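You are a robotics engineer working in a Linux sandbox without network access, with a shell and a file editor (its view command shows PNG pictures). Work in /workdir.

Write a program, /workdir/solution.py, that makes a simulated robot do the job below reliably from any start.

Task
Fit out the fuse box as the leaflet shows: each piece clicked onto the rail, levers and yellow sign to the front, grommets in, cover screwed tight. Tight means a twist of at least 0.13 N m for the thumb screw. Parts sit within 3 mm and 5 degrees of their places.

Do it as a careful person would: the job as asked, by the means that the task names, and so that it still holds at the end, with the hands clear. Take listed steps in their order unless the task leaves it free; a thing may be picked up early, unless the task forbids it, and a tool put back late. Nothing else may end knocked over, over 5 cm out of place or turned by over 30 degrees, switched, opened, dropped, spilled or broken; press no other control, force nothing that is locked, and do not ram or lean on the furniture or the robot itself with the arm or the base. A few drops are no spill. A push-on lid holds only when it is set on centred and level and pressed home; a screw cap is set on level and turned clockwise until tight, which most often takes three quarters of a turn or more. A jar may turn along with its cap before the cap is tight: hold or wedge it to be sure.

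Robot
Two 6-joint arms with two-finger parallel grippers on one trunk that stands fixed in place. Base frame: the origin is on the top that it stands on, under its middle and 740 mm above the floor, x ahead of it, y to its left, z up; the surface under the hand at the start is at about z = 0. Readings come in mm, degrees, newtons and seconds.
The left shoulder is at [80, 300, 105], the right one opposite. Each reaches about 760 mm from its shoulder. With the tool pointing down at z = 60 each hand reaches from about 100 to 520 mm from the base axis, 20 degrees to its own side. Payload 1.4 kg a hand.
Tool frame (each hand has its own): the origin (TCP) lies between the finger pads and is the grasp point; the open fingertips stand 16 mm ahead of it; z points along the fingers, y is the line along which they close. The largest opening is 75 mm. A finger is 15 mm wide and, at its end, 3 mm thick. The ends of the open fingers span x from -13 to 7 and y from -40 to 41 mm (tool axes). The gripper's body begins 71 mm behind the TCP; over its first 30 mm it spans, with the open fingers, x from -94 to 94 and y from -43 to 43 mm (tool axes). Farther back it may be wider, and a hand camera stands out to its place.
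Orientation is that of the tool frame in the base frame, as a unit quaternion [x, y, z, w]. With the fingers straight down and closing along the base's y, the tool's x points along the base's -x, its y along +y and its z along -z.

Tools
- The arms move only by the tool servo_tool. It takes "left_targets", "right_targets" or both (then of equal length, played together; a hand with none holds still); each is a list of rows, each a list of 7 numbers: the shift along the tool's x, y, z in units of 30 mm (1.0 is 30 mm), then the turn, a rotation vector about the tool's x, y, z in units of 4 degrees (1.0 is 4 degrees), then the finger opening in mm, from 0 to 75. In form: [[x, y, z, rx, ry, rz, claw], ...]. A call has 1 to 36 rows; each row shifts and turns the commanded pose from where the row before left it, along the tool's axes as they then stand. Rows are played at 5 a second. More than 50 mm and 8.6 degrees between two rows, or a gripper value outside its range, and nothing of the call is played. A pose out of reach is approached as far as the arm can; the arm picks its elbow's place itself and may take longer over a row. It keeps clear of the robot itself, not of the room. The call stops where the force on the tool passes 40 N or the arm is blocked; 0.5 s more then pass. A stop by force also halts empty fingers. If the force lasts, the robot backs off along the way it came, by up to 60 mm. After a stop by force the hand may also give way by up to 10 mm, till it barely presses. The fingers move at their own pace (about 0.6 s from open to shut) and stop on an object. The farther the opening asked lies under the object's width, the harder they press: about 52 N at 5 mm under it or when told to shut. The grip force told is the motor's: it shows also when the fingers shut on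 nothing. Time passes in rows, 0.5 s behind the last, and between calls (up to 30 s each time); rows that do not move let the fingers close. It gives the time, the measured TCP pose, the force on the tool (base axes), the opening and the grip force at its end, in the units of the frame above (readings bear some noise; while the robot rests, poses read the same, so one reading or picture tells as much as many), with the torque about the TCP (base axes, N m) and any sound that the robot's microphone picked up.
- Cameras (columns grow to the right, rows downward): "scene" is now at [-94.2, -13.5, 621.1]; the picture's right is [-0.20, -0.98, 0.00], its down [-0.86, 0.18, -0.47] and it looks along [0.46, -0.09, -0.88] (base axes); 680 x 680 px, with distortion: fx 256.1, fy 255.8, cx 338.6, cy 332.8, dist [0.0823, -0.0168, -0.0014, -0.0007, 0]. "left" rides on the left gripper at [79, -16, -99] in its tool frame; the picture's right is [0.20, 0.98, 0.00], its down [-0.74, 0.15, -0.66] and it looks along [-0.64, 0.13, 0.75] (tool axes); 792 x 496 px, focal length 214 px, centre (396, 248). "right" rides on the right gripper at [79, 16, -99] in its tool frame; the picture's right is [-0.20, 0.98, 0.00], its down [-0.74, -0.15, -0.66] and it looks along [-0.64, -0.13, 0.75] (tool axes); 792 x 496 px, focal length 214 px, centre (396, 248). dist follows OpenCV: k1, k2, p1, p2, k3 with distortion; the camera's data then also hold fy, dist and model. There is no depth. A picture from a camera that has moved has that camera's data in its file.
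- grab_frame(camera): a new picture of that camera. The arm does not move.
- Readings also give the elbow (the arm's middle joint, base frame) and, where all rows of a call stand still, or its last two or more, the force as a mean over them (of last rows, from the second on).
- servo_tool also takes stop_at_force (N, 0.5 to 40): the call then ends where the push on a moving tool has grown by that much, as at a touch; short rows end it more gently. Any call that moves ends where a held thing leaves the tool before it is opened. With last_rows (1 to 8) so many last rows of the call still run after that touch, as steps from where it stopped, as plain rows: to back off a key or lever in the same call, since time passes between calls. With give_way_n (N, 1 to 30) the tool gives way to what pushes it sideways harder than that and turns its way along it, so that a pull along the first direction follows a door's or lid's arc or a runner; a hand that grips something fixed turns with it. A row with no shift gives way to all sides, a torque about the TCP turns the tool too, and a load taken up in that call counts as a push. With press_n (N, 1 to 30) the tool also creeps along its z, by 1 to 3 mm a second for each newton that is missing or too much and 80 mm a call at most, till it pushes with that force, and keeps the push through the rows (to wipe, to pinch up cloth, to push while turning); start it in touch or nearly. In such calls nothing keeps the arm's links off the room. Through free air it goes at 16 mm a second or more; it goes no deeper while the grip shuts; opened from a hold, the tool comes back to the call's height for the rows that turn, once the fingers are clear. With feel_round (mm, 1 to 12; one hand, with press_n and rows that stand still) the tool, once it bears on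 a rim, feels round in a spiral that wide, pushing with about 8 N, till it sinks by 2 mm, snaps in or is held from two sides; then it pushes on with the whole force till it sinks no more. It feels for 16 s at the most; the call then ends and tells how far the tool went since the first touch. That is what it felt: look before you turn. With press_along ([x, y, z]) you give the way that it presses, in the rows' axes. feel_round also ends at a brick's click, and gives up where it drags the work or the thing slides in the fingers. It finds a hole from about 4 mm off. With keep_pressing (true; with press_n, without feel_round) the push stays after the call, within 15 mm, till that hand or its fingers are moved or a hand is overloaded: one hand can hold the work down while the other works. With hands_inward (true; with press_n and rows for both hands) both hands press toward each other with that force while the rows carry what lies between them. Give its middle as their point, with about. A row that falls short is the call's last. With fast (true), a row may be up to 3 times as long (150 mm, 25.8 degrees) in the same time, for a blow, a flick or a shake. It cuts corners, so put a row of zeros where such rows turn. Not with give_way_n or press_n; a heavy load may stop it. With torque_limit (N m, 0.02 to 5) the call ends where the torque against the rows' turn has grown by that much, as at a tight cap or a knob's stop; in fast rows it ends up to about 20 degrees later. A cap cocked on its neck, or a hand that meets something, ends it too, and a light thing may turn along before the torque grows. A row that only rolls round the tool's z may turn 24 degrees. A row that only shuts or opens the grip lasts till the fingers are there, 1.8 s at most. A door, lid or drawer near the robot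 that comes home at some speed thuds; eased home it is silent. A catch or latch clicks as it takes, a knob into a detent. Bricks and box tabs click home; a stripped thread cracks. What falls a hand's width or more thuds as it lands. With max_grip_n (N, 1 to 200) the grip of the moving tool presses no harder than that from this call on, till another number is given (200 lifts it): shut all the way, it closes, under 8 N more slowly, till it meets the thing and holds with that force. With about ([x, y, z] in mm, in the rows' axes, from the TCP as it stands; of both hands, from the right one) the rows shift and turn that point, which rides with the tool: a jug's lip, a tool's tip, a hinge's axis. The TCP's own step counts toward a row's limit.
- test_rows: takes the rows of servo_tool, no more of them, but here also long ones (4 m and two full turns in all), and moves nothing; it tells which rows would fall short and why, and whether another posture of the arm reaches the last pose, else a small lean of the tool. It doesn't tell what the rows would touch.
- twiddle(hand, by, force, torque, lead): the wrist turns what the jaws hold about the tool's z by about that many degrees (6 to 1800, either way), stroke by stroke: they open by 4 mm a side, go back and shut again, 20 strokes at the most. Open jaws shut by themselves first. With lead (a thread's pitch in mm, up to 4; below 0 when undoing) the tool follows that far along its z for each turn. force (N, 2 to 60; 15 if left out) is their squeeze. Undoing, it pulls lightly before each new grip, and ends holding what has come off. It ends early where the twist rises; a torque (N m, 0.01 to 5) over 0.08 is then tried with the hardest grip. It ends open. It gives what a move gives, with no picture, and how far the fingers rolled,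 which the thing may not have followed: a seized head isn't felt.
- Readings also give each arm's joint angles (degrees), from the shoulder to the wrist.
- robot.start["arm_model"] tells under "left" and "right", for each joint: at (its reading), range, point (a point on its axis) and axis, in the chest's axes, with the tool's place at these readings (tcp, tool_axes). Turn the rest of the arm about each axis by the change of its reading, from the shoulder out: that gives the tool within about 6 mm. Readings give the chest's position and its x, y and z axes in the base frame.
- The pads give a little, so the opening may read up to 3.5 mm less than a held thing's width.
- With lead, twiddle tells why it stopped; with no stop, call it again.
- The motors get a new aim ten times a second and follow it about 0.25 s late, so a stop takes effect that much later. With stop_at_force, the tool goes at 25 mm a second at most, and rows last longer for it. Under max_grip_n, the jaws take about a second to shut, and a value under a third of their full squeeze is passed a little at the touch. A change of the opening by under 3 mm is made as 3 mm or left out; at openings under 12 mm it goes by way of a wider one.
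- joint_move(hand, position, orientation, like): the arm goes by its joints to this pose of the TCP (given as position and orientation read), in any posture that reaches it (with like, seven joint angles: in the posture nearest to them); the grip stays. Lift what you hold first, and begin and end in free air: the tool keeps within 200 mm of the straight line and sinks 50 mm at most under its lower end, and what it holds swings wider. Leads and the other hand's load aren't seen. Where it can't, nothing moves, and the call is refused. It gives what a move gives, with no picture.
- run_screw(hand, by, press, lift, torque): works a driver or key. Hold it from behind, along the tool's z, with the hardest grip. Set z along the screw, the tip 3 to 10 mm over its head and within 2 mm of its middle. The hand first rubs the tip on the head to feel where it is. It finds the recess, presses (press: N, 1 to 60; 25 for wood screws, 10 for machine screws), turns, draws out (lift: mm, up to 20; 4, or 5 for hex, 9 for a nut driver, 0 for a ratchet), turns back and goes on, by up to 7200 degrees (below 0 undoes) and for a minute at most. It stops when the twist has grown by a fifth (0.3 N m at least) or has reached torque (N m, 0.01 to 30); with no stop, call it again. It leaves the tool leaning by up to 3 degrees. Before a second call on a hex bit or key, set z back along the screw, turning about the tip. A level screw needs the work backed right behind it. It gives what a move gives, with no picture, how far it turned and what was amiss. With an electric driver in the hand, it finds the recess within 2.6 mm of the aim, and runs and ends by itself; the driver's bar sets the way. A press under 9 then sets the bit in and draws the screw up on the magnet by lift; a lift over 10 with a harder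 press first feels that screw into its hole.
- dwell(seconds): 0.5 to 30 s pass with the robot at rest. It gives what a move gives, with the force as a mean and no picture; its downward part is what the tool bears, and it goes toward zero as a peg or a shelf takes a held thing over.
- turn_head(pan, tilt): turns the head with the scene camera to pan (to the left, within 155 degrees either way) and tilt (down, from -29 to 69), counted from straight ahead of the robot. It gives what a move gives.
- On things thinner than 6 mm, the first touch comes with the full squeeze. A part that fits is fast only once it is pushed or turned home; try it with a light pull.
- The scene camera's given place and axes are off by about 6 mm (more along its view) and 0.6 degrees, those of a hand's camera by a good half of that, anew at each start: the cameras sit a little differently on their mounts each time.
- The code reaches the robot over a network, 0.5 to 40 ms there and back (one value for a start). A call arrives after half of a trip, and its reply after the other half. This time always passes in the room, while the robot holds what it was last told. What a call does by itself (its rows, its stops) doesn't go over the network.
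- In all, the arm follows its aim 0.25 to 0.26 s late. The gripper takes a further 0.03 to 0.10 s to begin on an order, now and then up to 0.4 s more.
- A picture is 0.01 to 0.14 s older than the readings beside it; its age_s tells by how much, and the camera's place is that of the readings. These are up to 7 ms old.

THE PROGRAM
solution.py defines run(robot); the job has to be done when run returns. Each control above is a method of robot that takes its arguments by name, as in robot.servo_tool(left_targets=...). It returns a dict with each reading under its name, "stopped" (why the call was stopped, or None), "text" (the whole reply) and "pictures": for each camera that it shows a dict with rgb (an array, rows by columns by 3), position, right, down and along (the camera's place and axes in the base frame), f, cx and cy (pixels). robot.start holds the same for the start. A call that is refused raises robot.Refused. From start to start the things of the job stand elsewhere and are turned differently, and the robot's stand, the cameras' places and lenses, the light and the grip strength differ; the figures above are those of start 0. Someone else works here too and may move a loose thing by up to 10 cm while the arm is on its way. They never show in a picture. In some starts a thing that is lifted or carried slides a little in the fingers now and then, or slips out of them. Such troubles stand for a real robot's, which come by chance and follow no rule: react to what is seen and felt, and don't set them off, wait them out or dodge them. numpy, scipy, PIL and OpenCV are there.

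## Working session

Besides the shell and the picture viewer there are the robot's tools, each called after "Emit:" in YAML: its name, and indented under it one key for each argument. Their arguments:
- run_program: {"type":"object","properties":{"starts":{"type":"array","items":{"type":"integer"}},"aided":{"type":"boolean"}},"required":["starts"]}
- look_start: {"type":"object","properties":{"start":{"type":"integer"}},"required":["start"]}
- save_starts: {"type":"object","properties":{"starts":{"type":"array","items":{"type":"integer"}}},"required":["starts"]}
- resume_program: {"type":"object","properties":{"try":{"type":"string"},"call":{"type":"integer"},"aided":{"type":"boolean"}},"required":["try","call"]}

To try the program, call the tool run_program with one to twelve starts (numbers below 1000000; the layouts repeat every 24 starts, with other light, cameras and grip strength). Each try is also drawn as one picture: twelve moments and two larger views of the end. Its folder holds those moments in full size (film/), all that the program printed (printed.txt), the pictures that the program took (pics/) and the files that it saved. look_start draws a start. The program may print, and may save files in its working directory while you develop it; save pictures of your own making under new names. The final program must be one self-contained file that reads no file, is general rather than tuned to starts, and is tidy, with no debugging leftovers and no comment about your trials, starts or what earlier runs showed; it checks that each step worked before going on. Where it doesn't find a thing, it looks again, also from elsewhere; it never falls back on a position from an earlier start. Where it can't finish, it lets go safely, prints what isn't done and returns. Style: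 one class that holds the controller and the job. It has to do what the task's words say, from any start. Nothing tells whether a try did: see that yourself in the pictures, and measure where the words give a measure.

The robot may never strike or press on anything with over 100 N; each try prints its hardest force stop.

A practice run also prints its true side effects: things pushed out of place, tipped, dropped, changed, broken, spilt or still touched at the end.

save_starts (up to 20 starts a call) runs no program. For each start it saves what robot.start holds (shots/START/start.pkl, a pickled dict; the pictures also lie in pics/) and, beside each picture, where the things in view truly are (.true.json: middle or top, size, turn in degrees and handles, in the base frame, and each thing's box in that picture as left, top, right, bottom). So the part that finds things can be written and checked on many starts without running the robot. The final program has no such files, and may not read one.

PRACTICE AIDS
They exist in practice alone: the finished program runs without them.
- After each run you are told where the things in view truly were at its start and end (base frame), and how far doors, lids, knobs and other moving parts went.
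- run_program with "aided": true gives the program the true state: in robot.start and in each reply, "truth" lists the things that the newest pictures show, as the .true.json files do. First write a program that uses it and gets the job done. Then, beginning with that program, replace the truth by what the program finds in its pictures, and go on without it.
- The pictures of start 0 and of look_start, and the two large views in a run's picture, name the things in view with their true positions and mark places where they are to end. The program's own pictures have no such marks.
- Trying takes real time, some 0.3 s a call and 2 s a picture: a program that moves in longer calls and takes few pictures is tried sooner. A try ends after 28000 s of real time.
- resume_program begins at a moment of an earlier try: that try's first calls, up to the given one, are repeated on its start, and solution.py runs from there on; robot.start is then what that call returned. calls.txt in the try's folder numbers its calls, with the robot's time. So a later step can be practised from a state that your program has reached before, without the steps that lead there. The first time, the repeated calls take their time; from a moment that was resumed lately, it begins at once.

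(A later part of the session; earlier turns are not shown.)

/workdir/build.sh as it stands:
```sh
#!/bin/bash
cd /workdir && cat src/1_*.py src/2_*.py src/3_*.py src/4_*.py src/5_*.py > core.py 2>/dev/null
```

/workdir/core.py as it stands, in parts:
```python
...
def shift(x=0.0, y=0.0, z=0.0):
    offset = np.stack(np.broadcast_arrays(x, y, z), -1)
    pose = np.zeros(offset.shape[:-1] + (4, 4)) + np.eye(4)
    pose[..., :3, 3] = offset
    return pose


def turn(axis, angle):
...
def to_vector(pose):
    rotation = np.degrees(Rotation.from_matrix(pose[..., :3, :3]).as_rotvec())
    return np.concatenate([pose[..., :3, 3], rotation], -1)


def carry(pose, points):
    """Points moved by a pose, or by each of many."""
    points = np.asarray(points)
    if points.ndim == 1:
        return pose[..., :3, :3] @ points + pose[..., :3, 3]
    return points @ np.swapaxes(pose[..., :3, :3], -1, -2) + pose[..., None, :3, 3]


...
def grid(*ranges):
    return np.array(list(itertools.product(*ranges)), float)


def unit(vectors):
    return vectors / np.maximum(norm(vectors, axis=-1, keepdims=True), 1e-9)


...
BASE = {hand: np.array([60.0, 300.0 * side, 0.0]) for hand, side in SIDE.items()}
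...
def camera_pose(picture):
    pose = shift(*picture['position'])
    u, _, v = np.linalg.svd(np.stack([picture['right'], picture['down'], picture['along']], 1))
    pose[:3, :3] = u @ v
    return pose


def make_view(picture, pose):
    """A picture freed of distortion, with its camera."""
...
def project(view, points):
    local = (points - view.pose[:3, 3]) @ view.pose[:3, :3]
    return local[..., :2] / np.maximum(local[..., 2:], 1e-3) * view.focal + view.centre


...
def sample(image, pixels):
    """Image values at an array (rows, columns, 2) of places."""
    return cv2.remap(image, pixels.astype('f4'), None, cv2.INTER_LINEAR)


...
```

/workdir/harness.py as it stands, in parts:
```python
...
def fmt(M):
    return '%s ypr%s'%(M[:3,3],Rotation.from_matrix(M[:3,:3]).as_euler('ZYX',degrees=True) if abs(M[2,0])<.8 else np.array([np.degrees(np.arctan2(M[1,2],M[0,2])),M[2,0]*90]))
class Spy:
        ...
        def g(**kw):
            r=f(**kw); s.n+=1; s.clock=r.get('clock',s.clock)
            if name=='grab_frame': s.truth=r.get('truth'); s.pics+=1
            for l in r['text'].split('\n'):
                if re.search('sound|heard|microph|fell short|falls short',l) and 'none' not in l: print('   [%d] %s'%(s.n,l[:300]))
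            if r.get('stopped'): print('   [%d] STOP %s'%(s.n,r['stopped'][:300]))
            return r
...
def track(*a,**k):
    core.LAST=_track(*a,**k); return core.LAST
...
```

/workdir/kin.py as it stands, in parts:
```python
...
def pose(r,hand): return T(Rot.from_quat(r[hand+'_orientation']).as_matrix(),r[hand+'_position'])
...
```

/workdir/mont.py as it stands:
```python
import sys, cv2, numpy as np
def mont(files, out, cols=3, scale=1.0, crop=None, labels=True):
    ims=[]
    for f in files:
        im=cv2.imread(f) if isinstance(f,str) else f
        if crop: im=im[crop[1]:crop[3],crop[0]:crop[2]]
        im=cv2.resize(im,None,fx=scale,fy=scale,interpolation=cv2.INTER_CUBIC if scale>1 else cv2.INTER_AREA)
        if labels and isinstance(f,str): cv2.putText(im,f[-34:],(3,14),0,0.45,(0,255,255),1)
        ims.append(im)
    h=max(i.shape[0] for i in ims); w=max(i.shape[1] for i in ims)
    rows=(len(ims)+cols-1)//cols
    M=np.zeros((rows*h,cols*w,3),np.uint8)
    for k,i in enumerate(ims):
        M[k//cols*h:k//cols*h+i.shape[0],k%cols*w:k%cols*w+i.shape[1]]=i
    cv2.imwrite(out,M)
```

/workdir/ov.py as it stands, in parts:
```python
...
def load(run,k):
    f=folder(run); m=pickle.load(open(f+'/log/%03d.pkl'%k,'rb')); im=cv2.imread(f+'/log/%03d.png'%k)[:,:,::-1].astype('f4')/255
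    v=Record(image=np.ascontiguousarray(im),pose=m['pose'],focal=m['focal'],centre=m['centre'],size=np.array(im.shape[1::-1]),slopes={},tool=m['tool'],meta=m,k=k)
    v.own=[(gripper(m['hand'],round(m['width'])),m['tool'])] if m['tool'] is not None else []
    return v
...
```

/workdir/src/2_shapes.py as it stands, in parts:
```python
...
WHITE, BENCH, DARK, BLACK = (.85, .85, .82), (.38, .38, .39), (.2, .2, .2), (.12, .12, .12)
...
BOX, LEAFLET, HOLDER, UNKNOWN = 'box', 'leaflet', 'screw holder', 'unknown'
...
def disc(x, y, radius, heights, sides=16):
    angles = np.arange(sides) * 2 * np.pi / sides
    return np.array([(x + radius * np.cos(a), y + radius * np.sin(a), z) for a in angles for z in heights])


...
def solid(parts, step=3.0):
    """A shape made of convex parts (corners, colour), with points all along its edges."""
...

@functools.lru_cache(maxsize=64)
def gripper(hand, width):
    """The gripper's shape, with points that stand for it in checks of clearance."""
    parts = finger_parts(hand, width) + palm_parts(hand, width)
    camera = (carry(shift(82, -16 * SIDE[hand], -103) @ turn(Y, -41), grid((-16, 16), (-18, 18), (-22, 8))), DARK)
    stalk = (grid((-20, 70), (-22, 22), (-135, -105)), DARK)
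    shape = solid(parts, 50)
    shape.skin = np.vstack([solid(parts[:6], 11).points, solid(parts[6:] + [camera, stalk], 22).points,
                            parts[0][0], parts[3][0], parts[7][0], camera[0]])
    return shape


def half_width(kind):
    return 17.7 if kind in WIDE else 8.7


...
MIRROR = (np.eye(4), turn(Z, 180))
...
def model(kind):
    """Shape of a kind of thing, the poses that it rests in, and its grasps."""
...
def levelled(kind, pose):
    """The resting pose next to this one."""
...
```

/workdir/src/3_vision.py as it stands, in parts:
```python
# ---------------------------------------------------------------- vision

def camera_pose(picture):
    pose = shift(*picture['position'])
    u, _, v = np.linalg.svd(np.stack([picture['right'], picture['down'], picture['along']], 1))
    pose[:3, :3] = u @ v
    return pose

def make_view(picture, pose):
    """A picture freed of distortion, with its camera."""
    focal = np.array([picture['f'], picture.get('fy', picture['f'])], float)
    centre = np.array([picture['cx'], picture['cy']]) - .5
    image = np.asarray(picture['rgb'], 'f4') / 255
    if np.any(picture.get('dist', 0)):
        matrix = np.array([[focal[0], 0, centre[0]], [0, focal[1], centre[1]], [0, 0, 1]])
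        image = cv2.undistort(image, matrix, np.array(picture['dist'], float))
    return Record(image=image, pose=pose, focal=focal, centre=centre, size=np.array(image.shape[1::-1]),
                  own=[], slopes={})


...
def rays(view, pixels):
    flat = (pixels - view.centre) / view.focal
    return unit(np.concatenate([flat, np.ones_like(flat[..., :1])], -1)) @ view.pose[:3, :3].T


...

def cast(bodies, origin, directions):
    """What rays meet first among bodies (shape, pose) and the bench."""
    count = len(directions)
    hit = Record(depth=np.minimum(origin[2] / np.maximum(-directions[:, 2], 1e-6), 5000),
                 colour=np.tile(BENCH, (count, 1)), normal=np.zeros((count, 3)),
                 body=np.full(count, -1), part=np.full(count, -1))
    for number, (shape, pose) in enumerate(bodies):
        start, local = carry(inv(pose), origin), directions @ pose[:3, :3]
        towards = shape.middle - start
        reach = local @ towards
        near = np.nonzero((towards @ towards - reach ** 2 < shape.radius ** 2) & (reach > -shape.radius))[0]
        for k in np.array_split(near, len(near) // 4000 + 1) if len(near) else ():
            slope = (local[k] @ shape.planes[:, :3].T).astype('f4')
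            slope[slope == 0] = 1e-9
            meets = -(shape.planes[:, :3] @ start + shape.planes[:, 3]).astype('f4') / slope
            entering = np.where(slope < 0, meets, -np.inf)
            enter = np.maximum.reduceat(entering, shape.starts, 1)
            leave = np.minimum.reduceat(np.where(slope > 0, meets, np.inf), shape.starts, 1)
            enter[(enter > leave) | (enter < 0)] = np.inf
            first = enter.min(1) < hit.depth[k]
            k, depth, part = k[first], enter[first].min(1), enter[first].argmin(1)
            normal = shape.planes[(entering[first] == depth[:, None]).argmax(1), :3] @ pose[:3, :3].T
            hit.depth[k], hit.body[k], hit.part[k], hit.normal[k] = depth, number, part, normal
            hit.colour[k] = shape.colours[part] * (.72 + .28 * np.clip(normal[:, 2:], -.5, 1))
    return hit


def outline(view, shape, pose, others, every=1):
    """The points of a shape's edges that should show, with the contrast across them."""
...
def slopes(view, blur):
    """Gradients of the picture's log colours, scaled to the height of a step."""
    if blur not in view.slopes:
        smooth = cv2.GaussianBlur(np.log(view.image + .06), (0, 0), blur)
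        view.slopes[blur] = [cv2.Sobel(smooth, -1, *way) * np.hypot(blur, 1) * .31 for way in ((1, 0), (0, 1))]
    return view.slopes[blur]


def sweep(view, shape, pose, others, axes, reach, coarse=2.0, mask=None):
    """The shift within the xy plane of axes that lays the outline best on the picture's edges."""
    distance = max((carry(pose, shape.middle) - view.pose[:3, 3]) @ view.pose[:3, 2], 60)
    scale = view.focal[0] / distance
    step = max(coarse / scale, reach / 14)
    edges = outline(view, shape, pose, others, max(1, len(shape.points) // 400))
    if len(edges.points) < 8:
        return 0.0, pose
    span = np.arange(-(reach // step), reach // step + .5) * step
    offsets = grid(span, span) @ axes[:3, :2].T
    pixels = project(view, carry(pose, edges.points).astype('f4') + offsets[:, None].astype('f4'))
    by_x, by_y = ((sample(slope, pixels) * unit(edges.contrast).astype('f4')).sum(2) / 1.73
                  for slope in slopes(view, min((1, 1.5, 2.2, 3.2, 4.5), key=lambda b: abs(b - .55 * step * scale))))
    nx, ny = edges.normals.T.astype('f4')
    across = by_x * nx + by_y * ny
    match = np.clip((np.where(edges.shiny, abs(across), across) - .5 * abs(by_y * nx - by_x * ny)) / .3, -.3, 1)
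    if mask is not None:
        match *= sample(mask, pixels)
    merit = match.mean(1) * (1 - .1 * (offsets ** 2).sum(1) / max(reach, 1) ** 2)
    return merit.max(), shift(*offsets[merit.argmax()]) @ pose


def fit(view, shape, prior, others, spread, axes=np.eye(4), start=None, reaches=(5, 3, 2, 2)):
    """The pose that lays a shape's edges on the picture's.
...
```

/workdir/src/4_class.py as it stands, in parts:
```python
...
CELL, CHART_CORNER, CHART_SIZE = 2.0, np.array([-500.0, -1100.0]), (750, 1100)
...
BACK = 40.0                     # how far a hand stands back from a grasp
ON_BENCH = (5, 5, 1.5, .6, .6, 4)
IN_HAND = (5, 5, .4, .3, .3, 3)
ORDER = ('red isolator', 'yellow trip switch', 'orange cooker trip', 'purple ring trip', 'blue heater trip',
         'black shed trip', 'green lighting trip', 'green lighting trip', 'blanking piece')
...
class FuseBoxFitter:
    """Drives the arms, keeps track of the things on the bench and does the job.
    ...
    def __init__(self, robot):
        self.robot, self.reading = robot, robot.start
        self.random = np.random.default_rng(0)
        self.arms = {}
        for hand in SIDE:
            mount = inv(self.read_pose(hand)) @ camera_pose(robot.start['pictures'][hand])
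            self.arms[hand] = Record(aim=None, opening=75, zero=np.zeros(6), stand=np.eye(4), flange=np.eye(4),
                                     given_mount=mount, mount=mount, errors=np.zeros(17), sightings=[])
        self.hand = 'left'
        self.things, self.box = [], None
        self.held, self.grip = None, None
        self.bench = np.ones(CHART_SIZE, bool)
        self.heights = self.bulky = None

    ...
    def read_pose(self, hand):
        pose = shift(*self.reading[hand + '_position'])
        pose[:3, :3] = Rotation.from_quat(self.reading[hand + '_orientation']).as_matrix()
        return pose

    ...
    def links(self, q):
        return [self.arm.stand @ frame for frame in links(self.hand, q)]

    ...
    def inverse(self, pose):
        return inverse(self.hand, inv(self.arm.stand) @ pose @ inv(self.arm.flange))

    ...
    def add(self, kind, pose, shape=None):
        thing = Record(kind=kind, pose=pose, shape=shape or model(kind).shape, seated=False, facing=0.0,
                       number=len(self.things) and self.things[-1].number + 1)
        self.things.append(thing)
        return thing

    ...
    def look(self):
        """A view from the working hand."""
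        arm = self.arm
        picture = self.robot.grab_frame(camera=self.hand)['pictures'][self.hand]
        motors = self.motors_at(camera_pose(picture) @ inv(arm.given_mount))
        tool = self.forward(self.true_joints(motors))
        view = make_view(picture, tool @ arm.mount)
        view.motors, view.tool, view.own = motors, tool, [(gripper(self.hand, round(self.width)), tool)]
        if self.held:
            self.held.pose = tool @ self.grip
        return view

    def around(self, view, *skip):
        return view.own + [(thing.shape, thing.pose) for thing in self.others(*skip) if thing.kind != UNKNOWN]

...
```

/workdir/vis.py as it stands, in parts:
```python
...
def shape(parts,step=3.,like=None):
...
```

```bash
cd /workdir; python - <<'E'
import cv2,numpy as np,pickle
from mont import mont
ims=[];lf=[]
from core import *
for n,ks in ((0,(0,1)),(2,(1,2)),(5,(0,1)),(12,(2,)),(17,(2,))):
    d=pickle.load(open('runs/021_start%d/scene.pkl'%n,'rb'))
    for k in ks:
        im=np.ascontiguousarray(d['pics'][k]['rgb'][:,:,::-1]).astype('u1'); cv2.putText(im,'%d/%d'%(n,k),(5,25),0,1,(0,255,255),2); ims.append(cv2.resize(im,None,fx=.68,fy=.68,interpolation=cv2.INTER_AREA))
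for n,k,(x,y,yaw) in ((0,1,(552,57,-45)),(2,2,(490,384,-88)),(5,0,(568,-314,-92)),(8,2,(565,381,-89)),(12,2,(529,350,-90)),(17,2,(530,331,-92))):
    p=pickle.load(open('runs/021_start%d/scene.pkl'%n,'rb'))['pics'][k]; v=make_view(p,camera_pose(p))
    u,t=np.meshgrid(np.linspace(0,215,300),np.linspace(.45,-.02,200)); P=np.stack([u,-96.5+193*t,265*t],-1).reshape(-1,3)
    lf.append((sample(v.image,project(v,carry(shift(x,y)@turn(Z,yaw),P)).reshape(200,300,2))[:,:,::-1]*255).astype('u1'))
mont(ims,'v/b.png',4); mont(lf,'v/c.png',6); mont([cv2.imread('v/b.png')],'v/a.png',1)
a=cv2.imread('v/b.png');b=cv2.imread('v/c.png');w=max(a.shape[1],b.shape[1]);p=lambda x:np.pad(x,((0,0),(0,w-x.shape[1]),(0,0)));cv2.imwrite('v/a.png',np.vstack([p(a),p(b)]))
E
```

```text
(no output)
```

View /workdir/v/a.png

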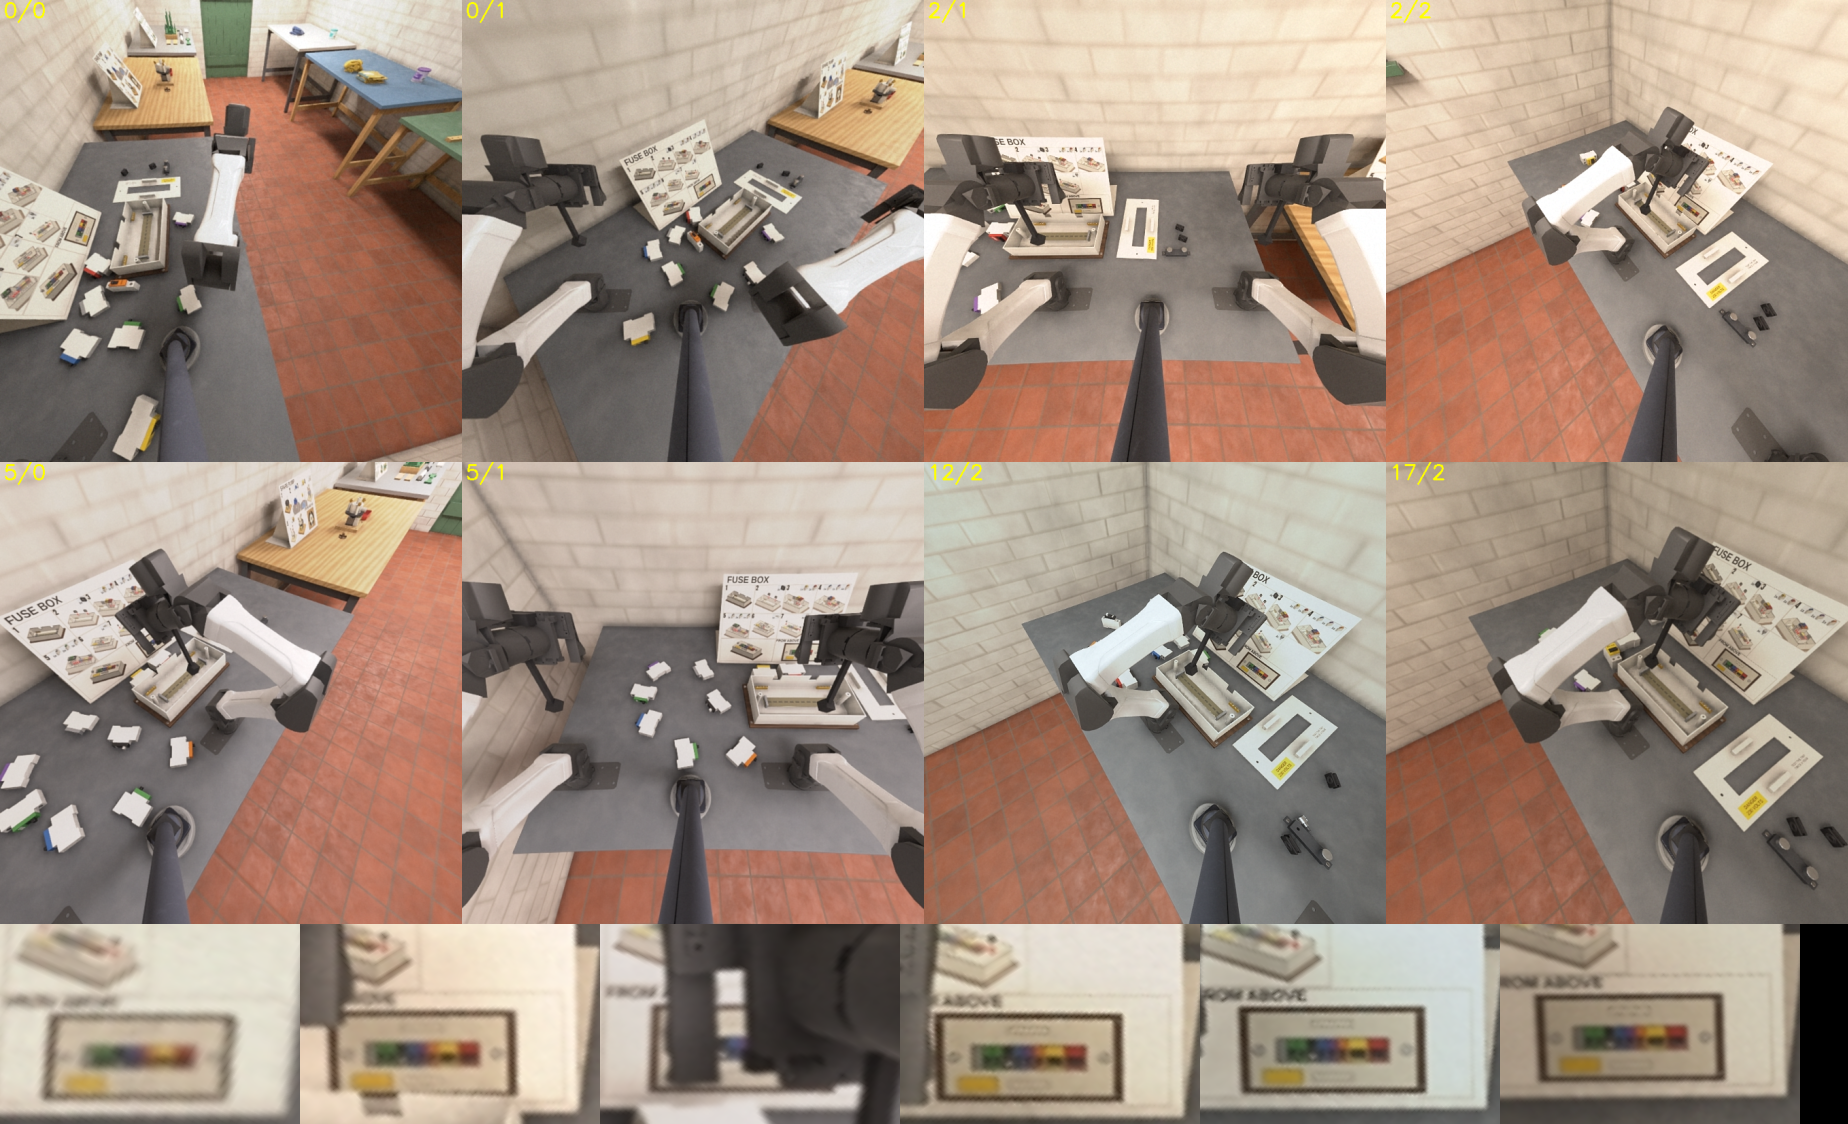

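```bash
cd /workdir; python - <<'E'
import re
s=open('src/2_shapes.py').read()
s=s.replace('''def half_width(kind):''','''@functools.lru_cache
def robot_shapes():
    """Generous shapes: the mast with the arms' feet, and the first four links of an arm with the hand."""
    fixed = [np.vstack([disc(0, 0, 30, (0,), 8), disc(-170, 0, 34, (600,), 8)]), disc(0, 0, 58, (0, 25))]
    fixed += [grid((x - 40, x + 40), (y - 104, y + 104), (0, 10)) for x, y, _ in BASE.values()]
    boxes = (((-48, 65), (-48, 48), (0, 150)), ((-40, 40), (-45, 45), (-40, 305)),
             ((-45, 280), (-45, 45), (-42, 100)), ((-42, 42), (-45, 45), (-110, 35)))
    hand = [grid((-92, 10), (-65, 65), (-170, -60)), grid((-45, 10), (-55, 55), (-60, 16)),
            grid((0, 105), (-35, 35), (-140, -85))]
    return ([solid([(part, DARK)], 999) for part in fixed], [solid([(grid(*box), DARK)], 999) for box in boxes],
            solid([(part, DARK) for part in hand], 999))


def half_width(kind):''')
open('src/2_shapes.py','w').write(s)
s=open('src/3_vision.py').read()
s=s.replace('''def cast(bodies, origin, directions):
    """What rays meet first among bodies (shape, pose) and the bench."""''','''def cast(bodies, origin, directions, margin=0.0):
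    """What rays meet first among bodies (shape, pose), grown by a margin, and the bench."""''')
s=s.replace('''        near = np.nonzero((towards @ towards - reach ** 2 < shape.radius ** 2) & (reach > -shape.radius))[0]''','''        radius = shape.radius + 2 * margin
        near = np.nonzero((towards @ towards - reach ** 2 < radius ** 2) & (reach > -radius))[0]''')
s=s.replace("start + shape.planes[:, 3]).astype","start + shape.planes[:, 3] - margin).astype")
s=s.replace('''def sweep(view, shape, pose, others, axes, reach, coarse=2.0, mask=None):''','''def sweep(view, shape, pose, others, axes, reach, coarse=2.0, most=400):''')
s=s.replace("max(1, len(shape.points) // 400))","max(1, len(shape.points) // most))")
s=s.replace('''    if mask is not None:
        match *= sample(mask, pixels)
''','')
s=s.replace('''    merit = match.mean(1) * (1 - .1''','''    merit = match.sum(1) / (len(nx) + 6) * (1 - .1''')
s=s.rstrip('\n')+'''


def search(view, shape, rests, places, yaws, reach, others, keep=3):
    """The best fit of a shape that rests on the bench near one of some places."""
    trials = [sweep(view, shape, shift(*place) @ turn(Z, yaw) @ shift(*-carry(rest, shape.middle)[:2]) @ rest,
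                    others, np.eye(4), reach, most=250) for place in places for rest in rests for yaw in yaws]
    trials.sort(key=lambda trial: -trial[0])
    return max((fit(view, shape, pose, others, LOOSELY, reaches=(7, 5, 3, 2, 2)) for _, pose in trials[:keep]),
               key=lambda result: result.count * result.support)


def in_sight(view, points, bodies, margin=0.0):
    """Which points are in the picture and not hidden by the bodies."""
    eye, pixels = view.pose[:3, 3], project(view, points)
    seen = (pixels > 4).all(1) & (pixels < view.size - 5).all(1) & ((points - eye) @ view.pose[:3, 2] > 15)
    if seen.any():
        seen[seen] = view.valid[tuple(pixels[seen].astype(int).T[::-1])]
        seen[seen] = cast(bodies, eye, unit(points[seen] - eye), margin).depth > norm(points[seen] - eye, axis=1) - 1
    return seen


def colours_at(view, points):
    pixels = project(view, points).astype(int)
    return np.log(view.image[pixels[:, 1], pixels[:, 0]] + .02)


def on_level(view, pixels, height):
    """Where the rays through pixels come down to a height."""
    eye, directions = view.pose[:3, 3], rays(view, pixels)
    return eye + directions * ((eye[2] - height) / np.maximum(-directions[:, 2], 1e-3))[:, None]


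def strays(view, bodies, margin):
    """The pixels on edges that belong to none of the bodies."""
    by_x, by_y = slopes(view, 1)
    pixels = 2.0 * np.argwhere((((by_x ** 2 + by_y ** 2).mean(2) > .2 ** 2) & view.valid)[::2, ::2])[:, ::-1]
    return pixels[cast(bodies, view.pose[:3, 3], rays(view, pixels), margin).body < 0]


'''
s=s.replace('''    return Record(image=image, pose=pose, focal=focal, centre=centre, size=np.array(image.shape[1::-1]),
                  own=[], slopes={})''','''    valid = cv2.erode(image.any(2).astype('u1'), np.ones((11, 11), 'u1')) > 0
    return Record(image=image, valid=valid, pose=pose, focal=focal, centre=centre,
                  size=np.array(image.shape[1::-1]), own=[], slopes={})''')
s=s.replace('''# ---------------------------------------------------------------- vision
''','''# ---------------------------------------------------------------- vision

LOOSELY = (8, 8, 1.5, .6, .6, 8)        # how far a thing may be from where it is expected: mm and degrees
ON_BENCH = (5, 5, 1.5, .6, .6, 4)
IN_HAND = (5, 5, .4, .3, .3, 3)

''')
open('src/3_vision.py','w').write(s)
s=open('src/4_class.py').read()
s=s.replace("ON_BENCH = (5, 5, 1.5, .6, .6, 4)\nIN_HAND = (5, 5, .4, .3, .3, 3)\n","")
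s=s.replace('''    def around(self, view, *skip):''','''    def robot_bodies(self, looking=None):
        """The robot's own shapes with their poses, without the hand that looks."""
        fixed, limbs, hand_shape = robot_shapes()
        bodies = [(shape, np.eye(4)) for shape in fixed]
        for hand, arm in self.arms.items():
            frames = [arm.stand @ frame for frame in links(hand, inverse(hand, self.read_pose(hand))[0] + arm.zero)]
            bodies += list(zip(limbs, frames)) + [(hand_shape, frames[-1])] * (hand != looking)
        return bodies

    def look_round(self):
        """Views from the head, to both sides and ahead."""
        views = []
        for pan in (-55, 0, 55):
            self.reading = self.robot.turn_head(pan=pan, tilt=55)
            picture = self.robot.grab_frame(camera='scene')['pictures']['scene']
            views.append(make_view(picture, camera_pose(picture)))
            views[-1].own = self.robot_bodies()
        return views

    def find_bench(self, views):
        """Finds the bench as a rectangle of one colour round the mast, and the walls beside it."""
        xs, ys = (np.arange(low, low + CELL * size, 8) for low, size in zip(CHART_CORNER, CHART_SIZE))
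        points = grid(xs, ys, (0,))
        colours = np.full((len(views), len(points), 3), np.nan)
        for view, row in zip(views, colours):
            seen = in_sight(view, points, view.own, 10)
            row[seen] = colours_at(view, points[seen])
            row -= np.nanmedian(row[norm(points - (60, 0, 0), axis=1) < 170], 0)
        light, tint = colours.mean(2), np.ptp(colours, axis=2)
        plain = ((light > -.7) & (light < .3) & (tint < .1)).any(0).reshape(len(xs), -1).astype('u1')
        plain = cv2.morphologyEx(cv2.medianBlur(plain, 3), cv2.MORPH_OPEN, np.ones((5, 5), 'u1'))
        patches = cv2.connectedComponents(cv2.dilate(plain, np.ones((17, 17), 'u1')))[1].ravel() * plain.ravel()
        inside = points[patches == np.bincount(patches)[1:].argmax() + 1]
        middle, size, angle = cv2.minAreaRect(inside[:, :2].astype('f4'))
        self.bench = Record(pose=shift(*middle) @ turn(Z, angle), half=np.array(size) / 2)
        for k in range(4):
            side, (far, wide) = self.bench.pose @ turn(Z, 90 * k), np.roll(self.bench.half, k)
            out, along, _ = carry(inv(side), points).T
            beyond = tint[:, (out > far + 30) & (out < far + 160) & (abs(along) < wide)]
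            if (beyond < .45).sum() > max(40, (beyond > .45).sum()):
                self.walls.append(carry(side, grid((far + 15, far + 400), (-wide - 300, wide + 300), (0, 999))))

    def on_bench(self, points, inset=0.0):
        return (abs(carry(inv(self.bench.pose), points)[..., :2]) < self.bench.half - inset).all(-1)

    def bench_points(self, step, height=0.0):
        xs, ys = (np.linspace(step / 2 - half, half - step / 2, int(2 * half / step) + 1) for half in self.bench.half)
        return carry(self.bench.pose, grid(xs, ys, (height,)))

    def find_large(self, views, kind, places, yaws):
        """Searches the head's views for the box or the leaflet."""
        shape, fits = model(kind).shape, []
        for view in views:
            middles = project(view, places)
            near = places[(abs(middles - view.centre) < .42 * view.size).all(1)]
            if len(near):
                others = self.around(view)
                found = search(view, shape, [np.eye(4)], near[:, :2], yaws, 110, others, 8)
                fits += [track(view, shape, found.pose, others, (10, 10, 4, .6, .6, 3))]
        found = max(fits, key=lambda result: result.count * result.support)
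        return found if found.support > .3 else None

    def around(self, view, *skip):''')
s=s.replace("        self.bench = np.ones(CHART_SIZE, bool)\n","        self.bench, self.walls = None, []\n")
s=s.replace('''        view.motors, view.tool, view.own = motors, tool, [(gripper(self.hand, round(self.width)), tool)]
''','''        view.motors, view.tool = motors, tool
        view.own = [(gripper(self.hand, round(self.width)), tool)] + self.robot_bodies(self.hand)
''')
open('src/4_class.py','w').write(s)
E
./build.sh; cat > t_scene.py <<'E'
import sys,pickle,time
from harness import *
from mont import mont
class R:
    Refused=Exception
    def __init__(s,n): s.start=pickle.load(open('shots/%d/start.pkl'%n,'rb'))
ims=[]
for n in map(int,sys.argv[1].split(',')):
    s=FuseBoxFitter(R(n)); d=pickle.load(open(glob.glob('runs/*_start%d/scene.pkl'%n)[-1],'rb')); s.reading=d['reading']
    views=[make_view(p,camera_pose(p)) for p in d['pics']]
    for v in views: v.own=s.robot_bodies()
    t=time.time(); s.find_bench(views); print(n,'bench',fmt(s.bench.pose),s.bench.half,len(s.walls),'%.1fs'%(time.time()-t))
    t=time.time(); P=s.bench_points(220); f=s.find_large(views,BOX,P,np.arange(0,180,6)); print('  box',f and (fmt(f.pose),f.support,f.count),len(P),'%.1fs'%(time.time()-t))
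    s.box=s.add(BOX,f.pose)
    t=time.time(); g=s.find_large(views,LEAFLET,P,np.arange(0,360,6)); print('  leaf',g and (fmt(g.pose),g.support,g.count),'%.1fs'%(time.time()-t))
    if g: s.add(LEAFLET,g.pose)
    v=views[2 if f.pose[1,3]>200 else 0 if f.pose[1,3]<-250 else 1]; im=(v.image[:,:,::-1]*255).astype('u1').copy()
    px=strays(v,s.around(v),8); px=px[s.on_bench(on_level(v,px,0),20)]
    for p in px.astype(int): im[p[1],p[0]]=(0,0,255)
    for t in s.things:
        for p in outline(v,t.shape,t.pose,s.around(v,t)).pixels.round().astype(int): im[p[1],p[0]]=(0,255,0)
    B=carry(s.bench.pose,np.vstack([np.linspace((*(s.bench.half*a),0),(*(s.bench.half*b),0),80) for a,b in (((1,1),(1,-1)),((1,-1),(-1,-1)),((-1,-1),(-1,1)),((-1,1),(1,1)))]))
    for p in project(v,B): cv2.circle(im,tuple(np.clip(p,-99,999).astype(int).tolist()),1,(255,0,0),-1)
    ims.append(im[60:600])
mont(ims,'v/a.png',3,scale=.9)
E
python t_scene.py 0,2,5,8,12,17
```

```text
0 bench [416.6 -58.3   0. ] ypr[56.1  0.   0. ] [372.4 767.3] 3 0.1s
  box ('[ 369.9 -182.3   -1.4] ypr[135.   -1.2  -0.2]', np.float64(0.647133746226608), np.float64(444.5808836576797)) 28 18.9s
  leaf ('[557.2  56.7   0.3] ypr[-48.9   0.2   0.2]', np.float64(0.4094020645245256), np.float64(72.46416542084103)) 17.2s
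2 bench [311. -37.   0.] ypr[85.8  0.   0. ] [349.1 429.8] 2 0.1s
  box None 16 14.6sTraceback (most recent call last):
  File "/workdir/t_scene.py", line 14, in <module>
    s.box=s.add(BOX,f.pose)
                    ^^^^^^
AttributeError: 'NoneType' object has no attribute 'pose'
```

View /workdir/v/a.png

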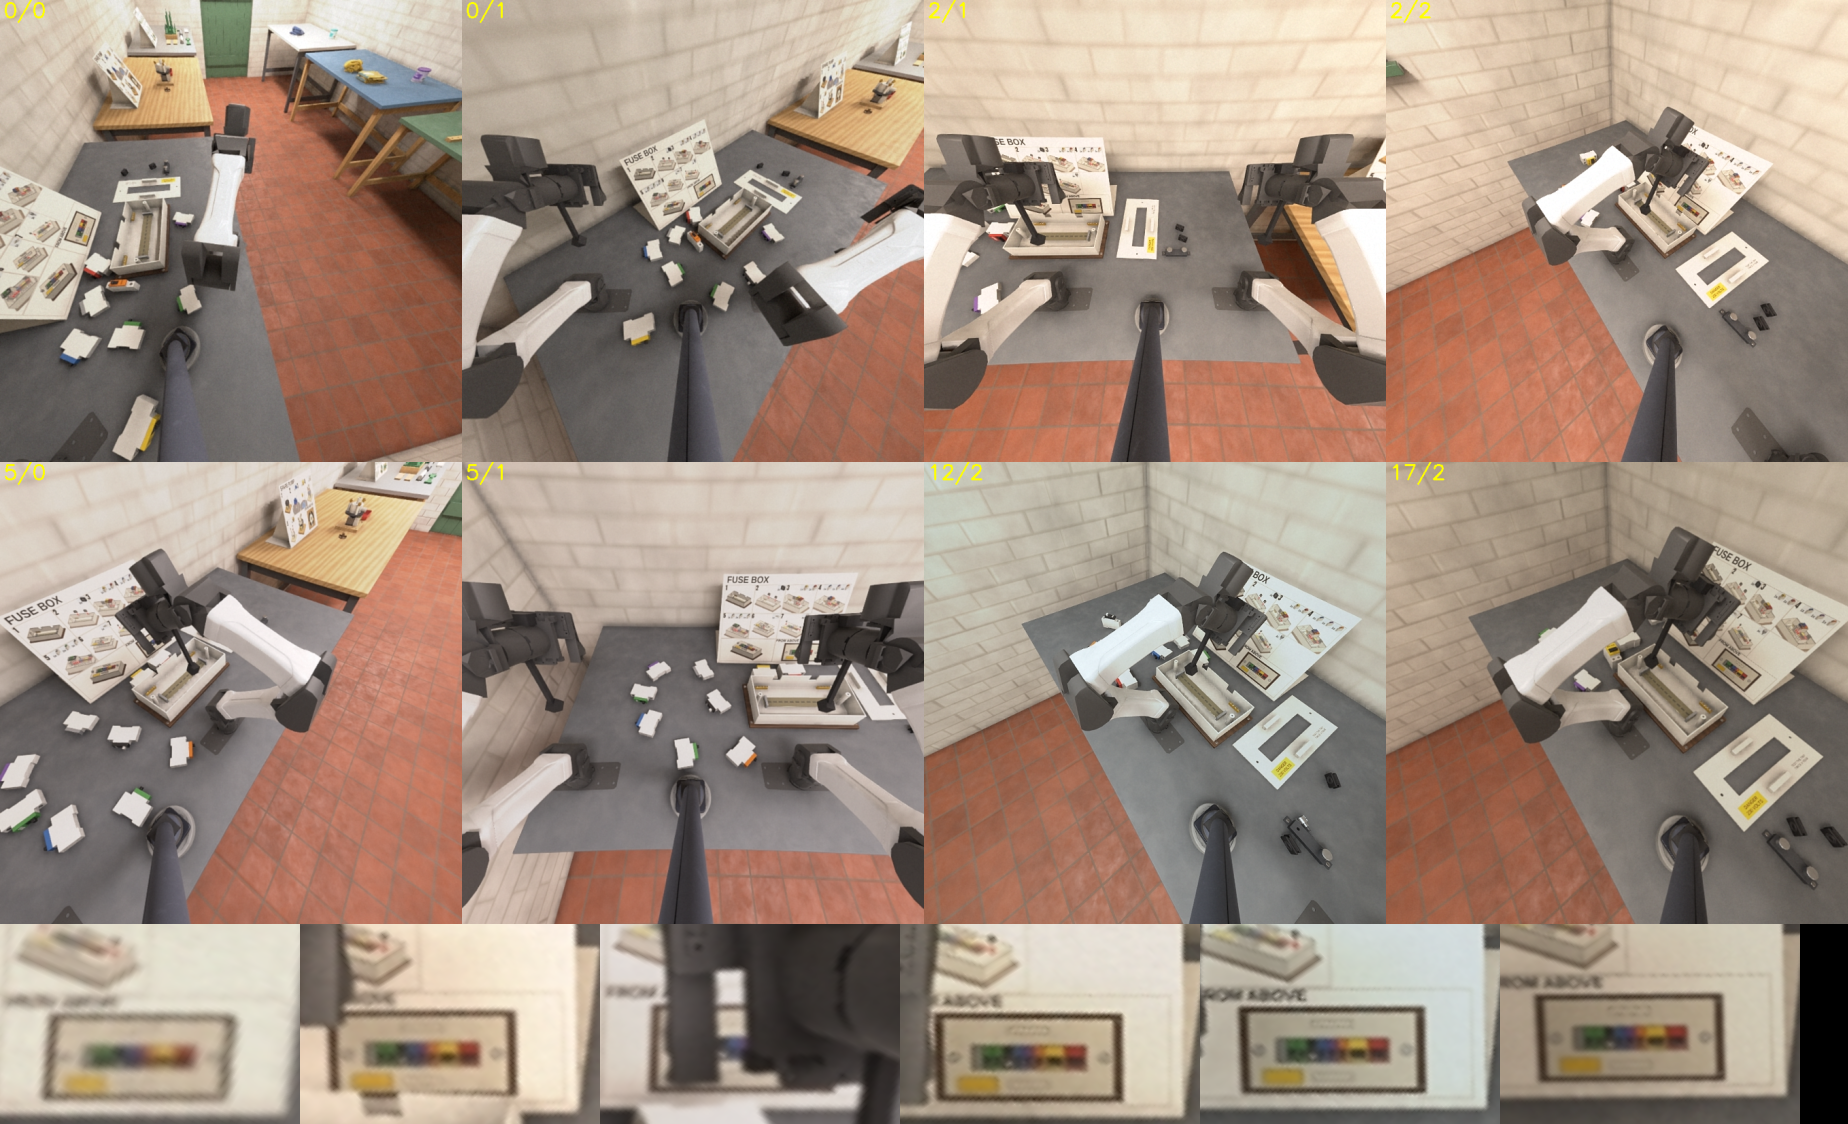

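```bash
cd /workdir; cat > t_top.py <<'E'
import sys,pickle,time
from harness import *
from mont import mont
class R:
    Refused=Exception
    def __init__(s,n): s.start=pickle.load(open('shots/%d/start.pkl'%n,'rb'))
ims=[]
for n in (0,2,5,12):
    s=FuseBoxFitter(R(n)); d=pickle.load(open(glob.glob('runs/*_start%d/scene.pkl'%n)[-1],'rb')); s.reading=d['reading']
    views=[make_view(p,camera_pose(p)) for p in d['pics']]
    xs,ys=np.arange(1000,-500,-5.),np.arange(1100,-1100,-5.); P=grid(xs,ys,(0,)); C=np.full((3,len(P),3),np.nan)
    for v,row in zip(views,C):
        v.own=s.robot_bodies(); seen=in_sight(v,P,v.own,10); row[seen]=colours_at(v,P[seen]); ref=np.nanmedian(row[norm(P-(60,0,0),axis=1)<170],0); row-=ref; print(n,np.exp(ref)*100)
    M=np.nan_to_num(np.nanmedian(C,0),nan=-3).reshape(len(xs),-1,3)
    ims.append(np.clip(np.exp(M[...,::-1])*100,0,255).astype('u1'))
    ims.append(cv2.applyColorMap(np.clip(128+(M[...,0]-M[...,2])*400,0,255).astype('u1'),cv2.COLORMAP_JET))
    ims.append(cv2.applyColorMap(np.clip(128+M.mean(2)*128,0,255).astype('u1'),cv2.COLORMAP_JET))
mont(ims,'v/a.png',3)
E
python t_top.py 2>/dev/null
```

```text
0 [35.4 33.7 32.5]
0 [35.6 34.1 32.7]
0 [35.4 33.9 32.6]
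2 [57.2 53.2 49.9]
2 [57.3 53.3 50.1]
2 [56.7 52.7 49.6]
5 [47.  45.  45.1]
5 [48.3 46.3 46.5]
5 [48.2 46.2 46.3]
12 [48.4 48.9 48.5]
12 [48.2 48.6 48.2]
12 [47.5 47.9 47.5]
```

View /workdir/v/a.png

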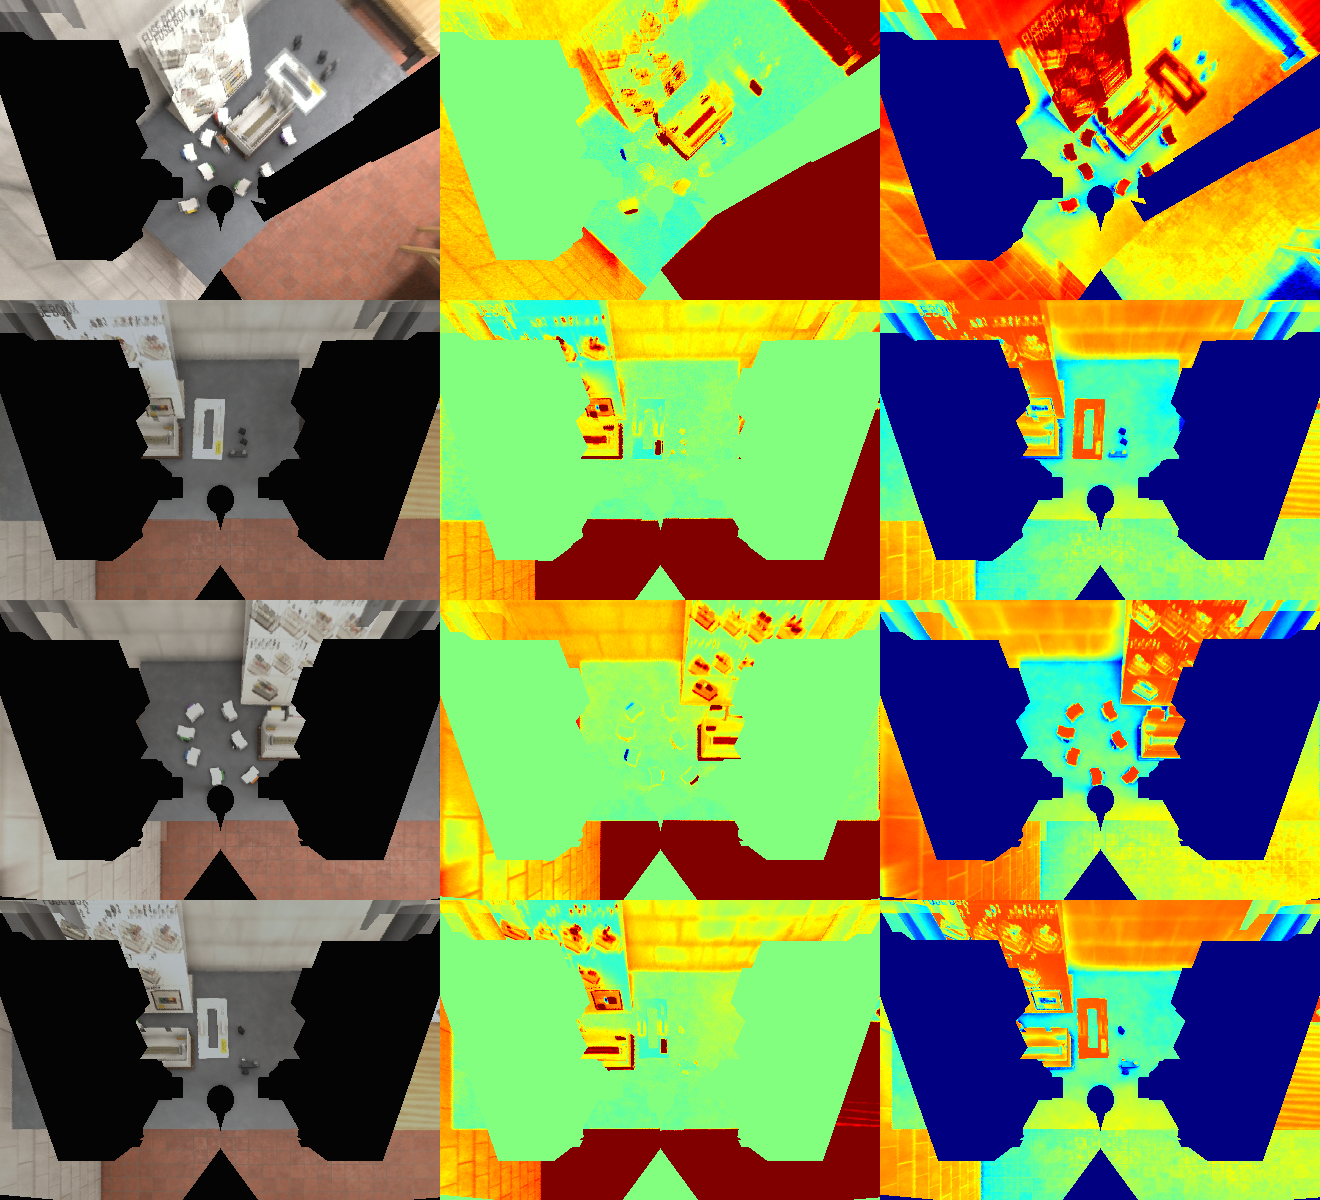

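```bash
cd /workdir; python - <<'E'
s=open('src/2_shapes.py').read()
s=s.replace('''    boxes = (((-48, 65), (-48, 48), (0, 150)), ((-40, 40), (-45, 45), (-40, 305)),
             ((-45, 280), (-45, 45), (-42, 100)), ((-42, 42), (-45, 45), (-110, 35)))
    hand = [grid((-92, 10), (-65, 65), (-170, -60)), grid((-45, 10), (-55, 55), (-60, 16)),
            grid((0, 105), (-35, 35), (-140, -85))]
    return ([solid([(part, DARK)], 999) for part in fixed], [solid([(grid(*box), DARK)], 999) for box in boxes],
            solid([(part, DARK) for part in hand], 999))
''','''    limbs = ([disc(5, 0, 46, (0, 135), 8)],
             [grid((-28, 28), (-32, 32), (-30, 230)), grid((-36, 36), (-38, 38), (215, 298))],
             [grid((-36, 80), (-40, 40), (-36, 88)), grid((60, 275), (-30, 30), (28, 90))],
             [grid((-34, 34), (-38, 38), (-100, 30))])
    hand = [grid((-92, 10), (-58, 58), (-100, -60)), disc(-44, 0, 33, (-170, -90), 8),
            np.vstack([grid((-60, 8), (-62, 62), (-60,)), grid((-7, 8), (-42, 42), (16,))]),
            grid((-20, 100), (-30, 30), (-135, -88))]
    return ([solid([(part, DARK)], 999) for part in fixed],
            *[solid([(part, DARK) for part in parts], 999) for parts in (*limbs, hand)])
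''')
open('src/2_shapes.py','w').write(s)
s=open('src/4_class.py').read()
s=s.replace("fixed, limbs, hand_shape = robot_shapes()","fixed, *limbs, hand_shape = robot_shapes()")
a=s.index("    def find_large("); b=s.index("    def around(")
s=s[:a]+'''    def find_large(self, views, kind, places, yaws):
        """Searches the head's views for the box or the leaflet, round each of some places."""
        shape, fits = model(kind).shape, []
        for place in places:
            around = place + grid(*[np.arange(-160, 161, 40)] * 2, (40,))
            view = max(views, key=lambda view: in_sight(view, around, view.own).sum()
                       - norm(project(view, place) - view.centre) / 100)
            others = self.around(view)
            found = search(view, shape, [np.eye(4)], [place[:2]], yaws, 110, others)
            fits.append(track(view, shape, found.pose, others, (10, 10, 4, .6, .6, 3)))
        return max(fits, key=lambda result: result.count * result.support)

    def find_box(self, views):
        """Finds the box where its brown plate and brass rail show, and the leaflet behind it."""
        points, warm = self.bench_points(10, 20), 0
        for view in views:
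            seen, tint = in_sight(view, points, view.own), np.full(len(points), np.nan)
            tint[seen] = colours_at(view, points[seen]) @ (1, 0, -1)
            warm = warm | (tint > np.nanmedian(np.r_[tint, 0]) + .3)
        points, places = points[warm > 0], []
        while len(points) and len(places) < 4:
            near = norm(points[:, None] - points, axis=2) < 110
            near = near[near.sum(1).argmax()]
            places.append(points[near].mean(0) * (1, 1, 0))
            points = points[~near]
        box = self.find_large(views, BOX, places, np.arange(0, 180, 6)) if places else None
        if box is None or box.support < .35:
            raise RuntimeError('the box is not to be seen')
        pose = levelled(BOX, box.pose)
        self.things = []
        self.box = self.add(BOX, pose @ MIRROR[int(pose[:3, Y] @ pose[:3, 3] < 0)])
        leaflet = self.find_large(views, LEAFLET, carry(self.box.pose, grid((-150, 50), (250,), (0,))),
                                  to_vector(self.box.pose)[5] + np.arange(-16, 17, 4))
        self.debug = box, leaflet
        if leaflet.support < .3:
            raise RuntimeError('the leaflet is not to be seen')
        self.add(LEAFLET, levelled(LEAFLET, leaflet.pose))

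'''+s[b:]
s=s.replace("seen = in_sight(view, points, view.own, 10)","seen = in_sight(view, points, view.own, 5)")
s=s.replace("(light < .3) & (tint < .1)","(light < .45) & (tint < .09)")
s=s.replace('''        patches = cv2.connectedComponents(cv2.dilate(plain, np.ones((17, 17), 'u1')))[1].ravel() * plain.ravel()
''','''        hidden = np.isnan(light).all(0).reshape(plain.shape) & (abs(xs - 200) < 400)[:, None]
        patches = cv2.connectedComponents(cv2.dilate(plain, np.ones((9, 9), 'u1')) | hidden)[1].ravel() * plain.ravel()
''')
open('src/4_class.py','w').write(s)
E
./build.sh; cat > t_scene.py <<'E'
import sys,pickle,time
from harness import *
from mont import mont
class R:
    Refused=Exception
    def __init__(s,n): s.start=pickle.load(open('shots/%d/start.pkl'%n,'rb'))
ims=[]
for n in eval(sys.argv[1]):
    s=FuseBoxFitter(R(n)); p=s.reading['pictures']['scene']
    views=[make_view(p,camera_pose(p))]
    for v in views: v.own=s.robot_bodies()
    t=time.time(); s.find_bench(views)
    try: s.find_box(views)
    except RuntimeError as e: print(e)
    L=[(t['centre'][:2],t['yaw']) for t in json.load(open('shots/%d/pics/000_scene.true.json'%n))['things'] if t['name']=='leaflet']
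    print(n,'bench',to_vector(s.bench.pose)[[0,1,5]],s.bench.half,len(s.walls),'box',to_vector(s.box.pose)[[0,1,5]],'%.2f'%s.debug[0].support,'leaf',to_vector(s.debug[1].pose)[[0,1,5]],'%.2f'%s.debug[1].support,L,'%.1fs'%(time.time()-t))
    v=views[0]; im=(v.image[:,:,::-1]*255).astype('u1').copy()
    px=strays(v,s.around(v),8); px=px[s.on_bench(on_level(v,px,0),20)]
    for p in px.astype(int): im[p[1],p[0]]=(0,0,255)
    for t in s.things:
        for p in outline(v,t.shape,t.pose,s.around(v,t)).pixels.round().astype(int): im[p[1],p[0]]=(0,255,0)
    g=grid(np.arange(680),np.arange(680))[:,::-1]; m=(cast(v.own,v.pose[:3,3],rays(v,g)).body>=0).reshape(680,680).astype('u1'); im[(cv2.dilate(m,np.ones((3,3)))-m)>0]=(255,255,0)
    B=carry(s.bench.pose,np.vstack([np.linspace((*(s.bench.half*a),0),(*(s.bench.half*b),0),80) for a,b in (((1,1),(1,-1)),((1,-1),(-1,-1)),((-1,-1),(-1,1)),((-1,1),(1,1)))]))
    for p in project(v,B): cv2.circle(im,tuple(np.clip(p,-99,999).astype(int).tolist()),1,(255,0,0),-1)
    ims.append(im[60:620])
mont(ims[:6],'v/a.png',3,scale=.9)
E
python t_scene.py "[0,2,5,8,12,17]"
```

```text
the box is not to be seenTraceback (most recent call last):
  File "/workdir/t_scene.py", line 16, in <module>
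    print(n,'bench',to_vector(s.bench.pose)[[0,1,5]],s.bench.half,len(s.walls),'box',to_vector(s.box.pose)[[0,1,5]],'%.2f'%s.debug[0].support,'leaf',to_vector(s.debug[1].pose)[[0,1,5]],'%.2f'%s.debug[1].support,L,'%.1fs'%(time.time()-t))
                                                                                               ^^^^^^^^^^
AttributeError: 'NoneType' object has no attribute 'pose'
```

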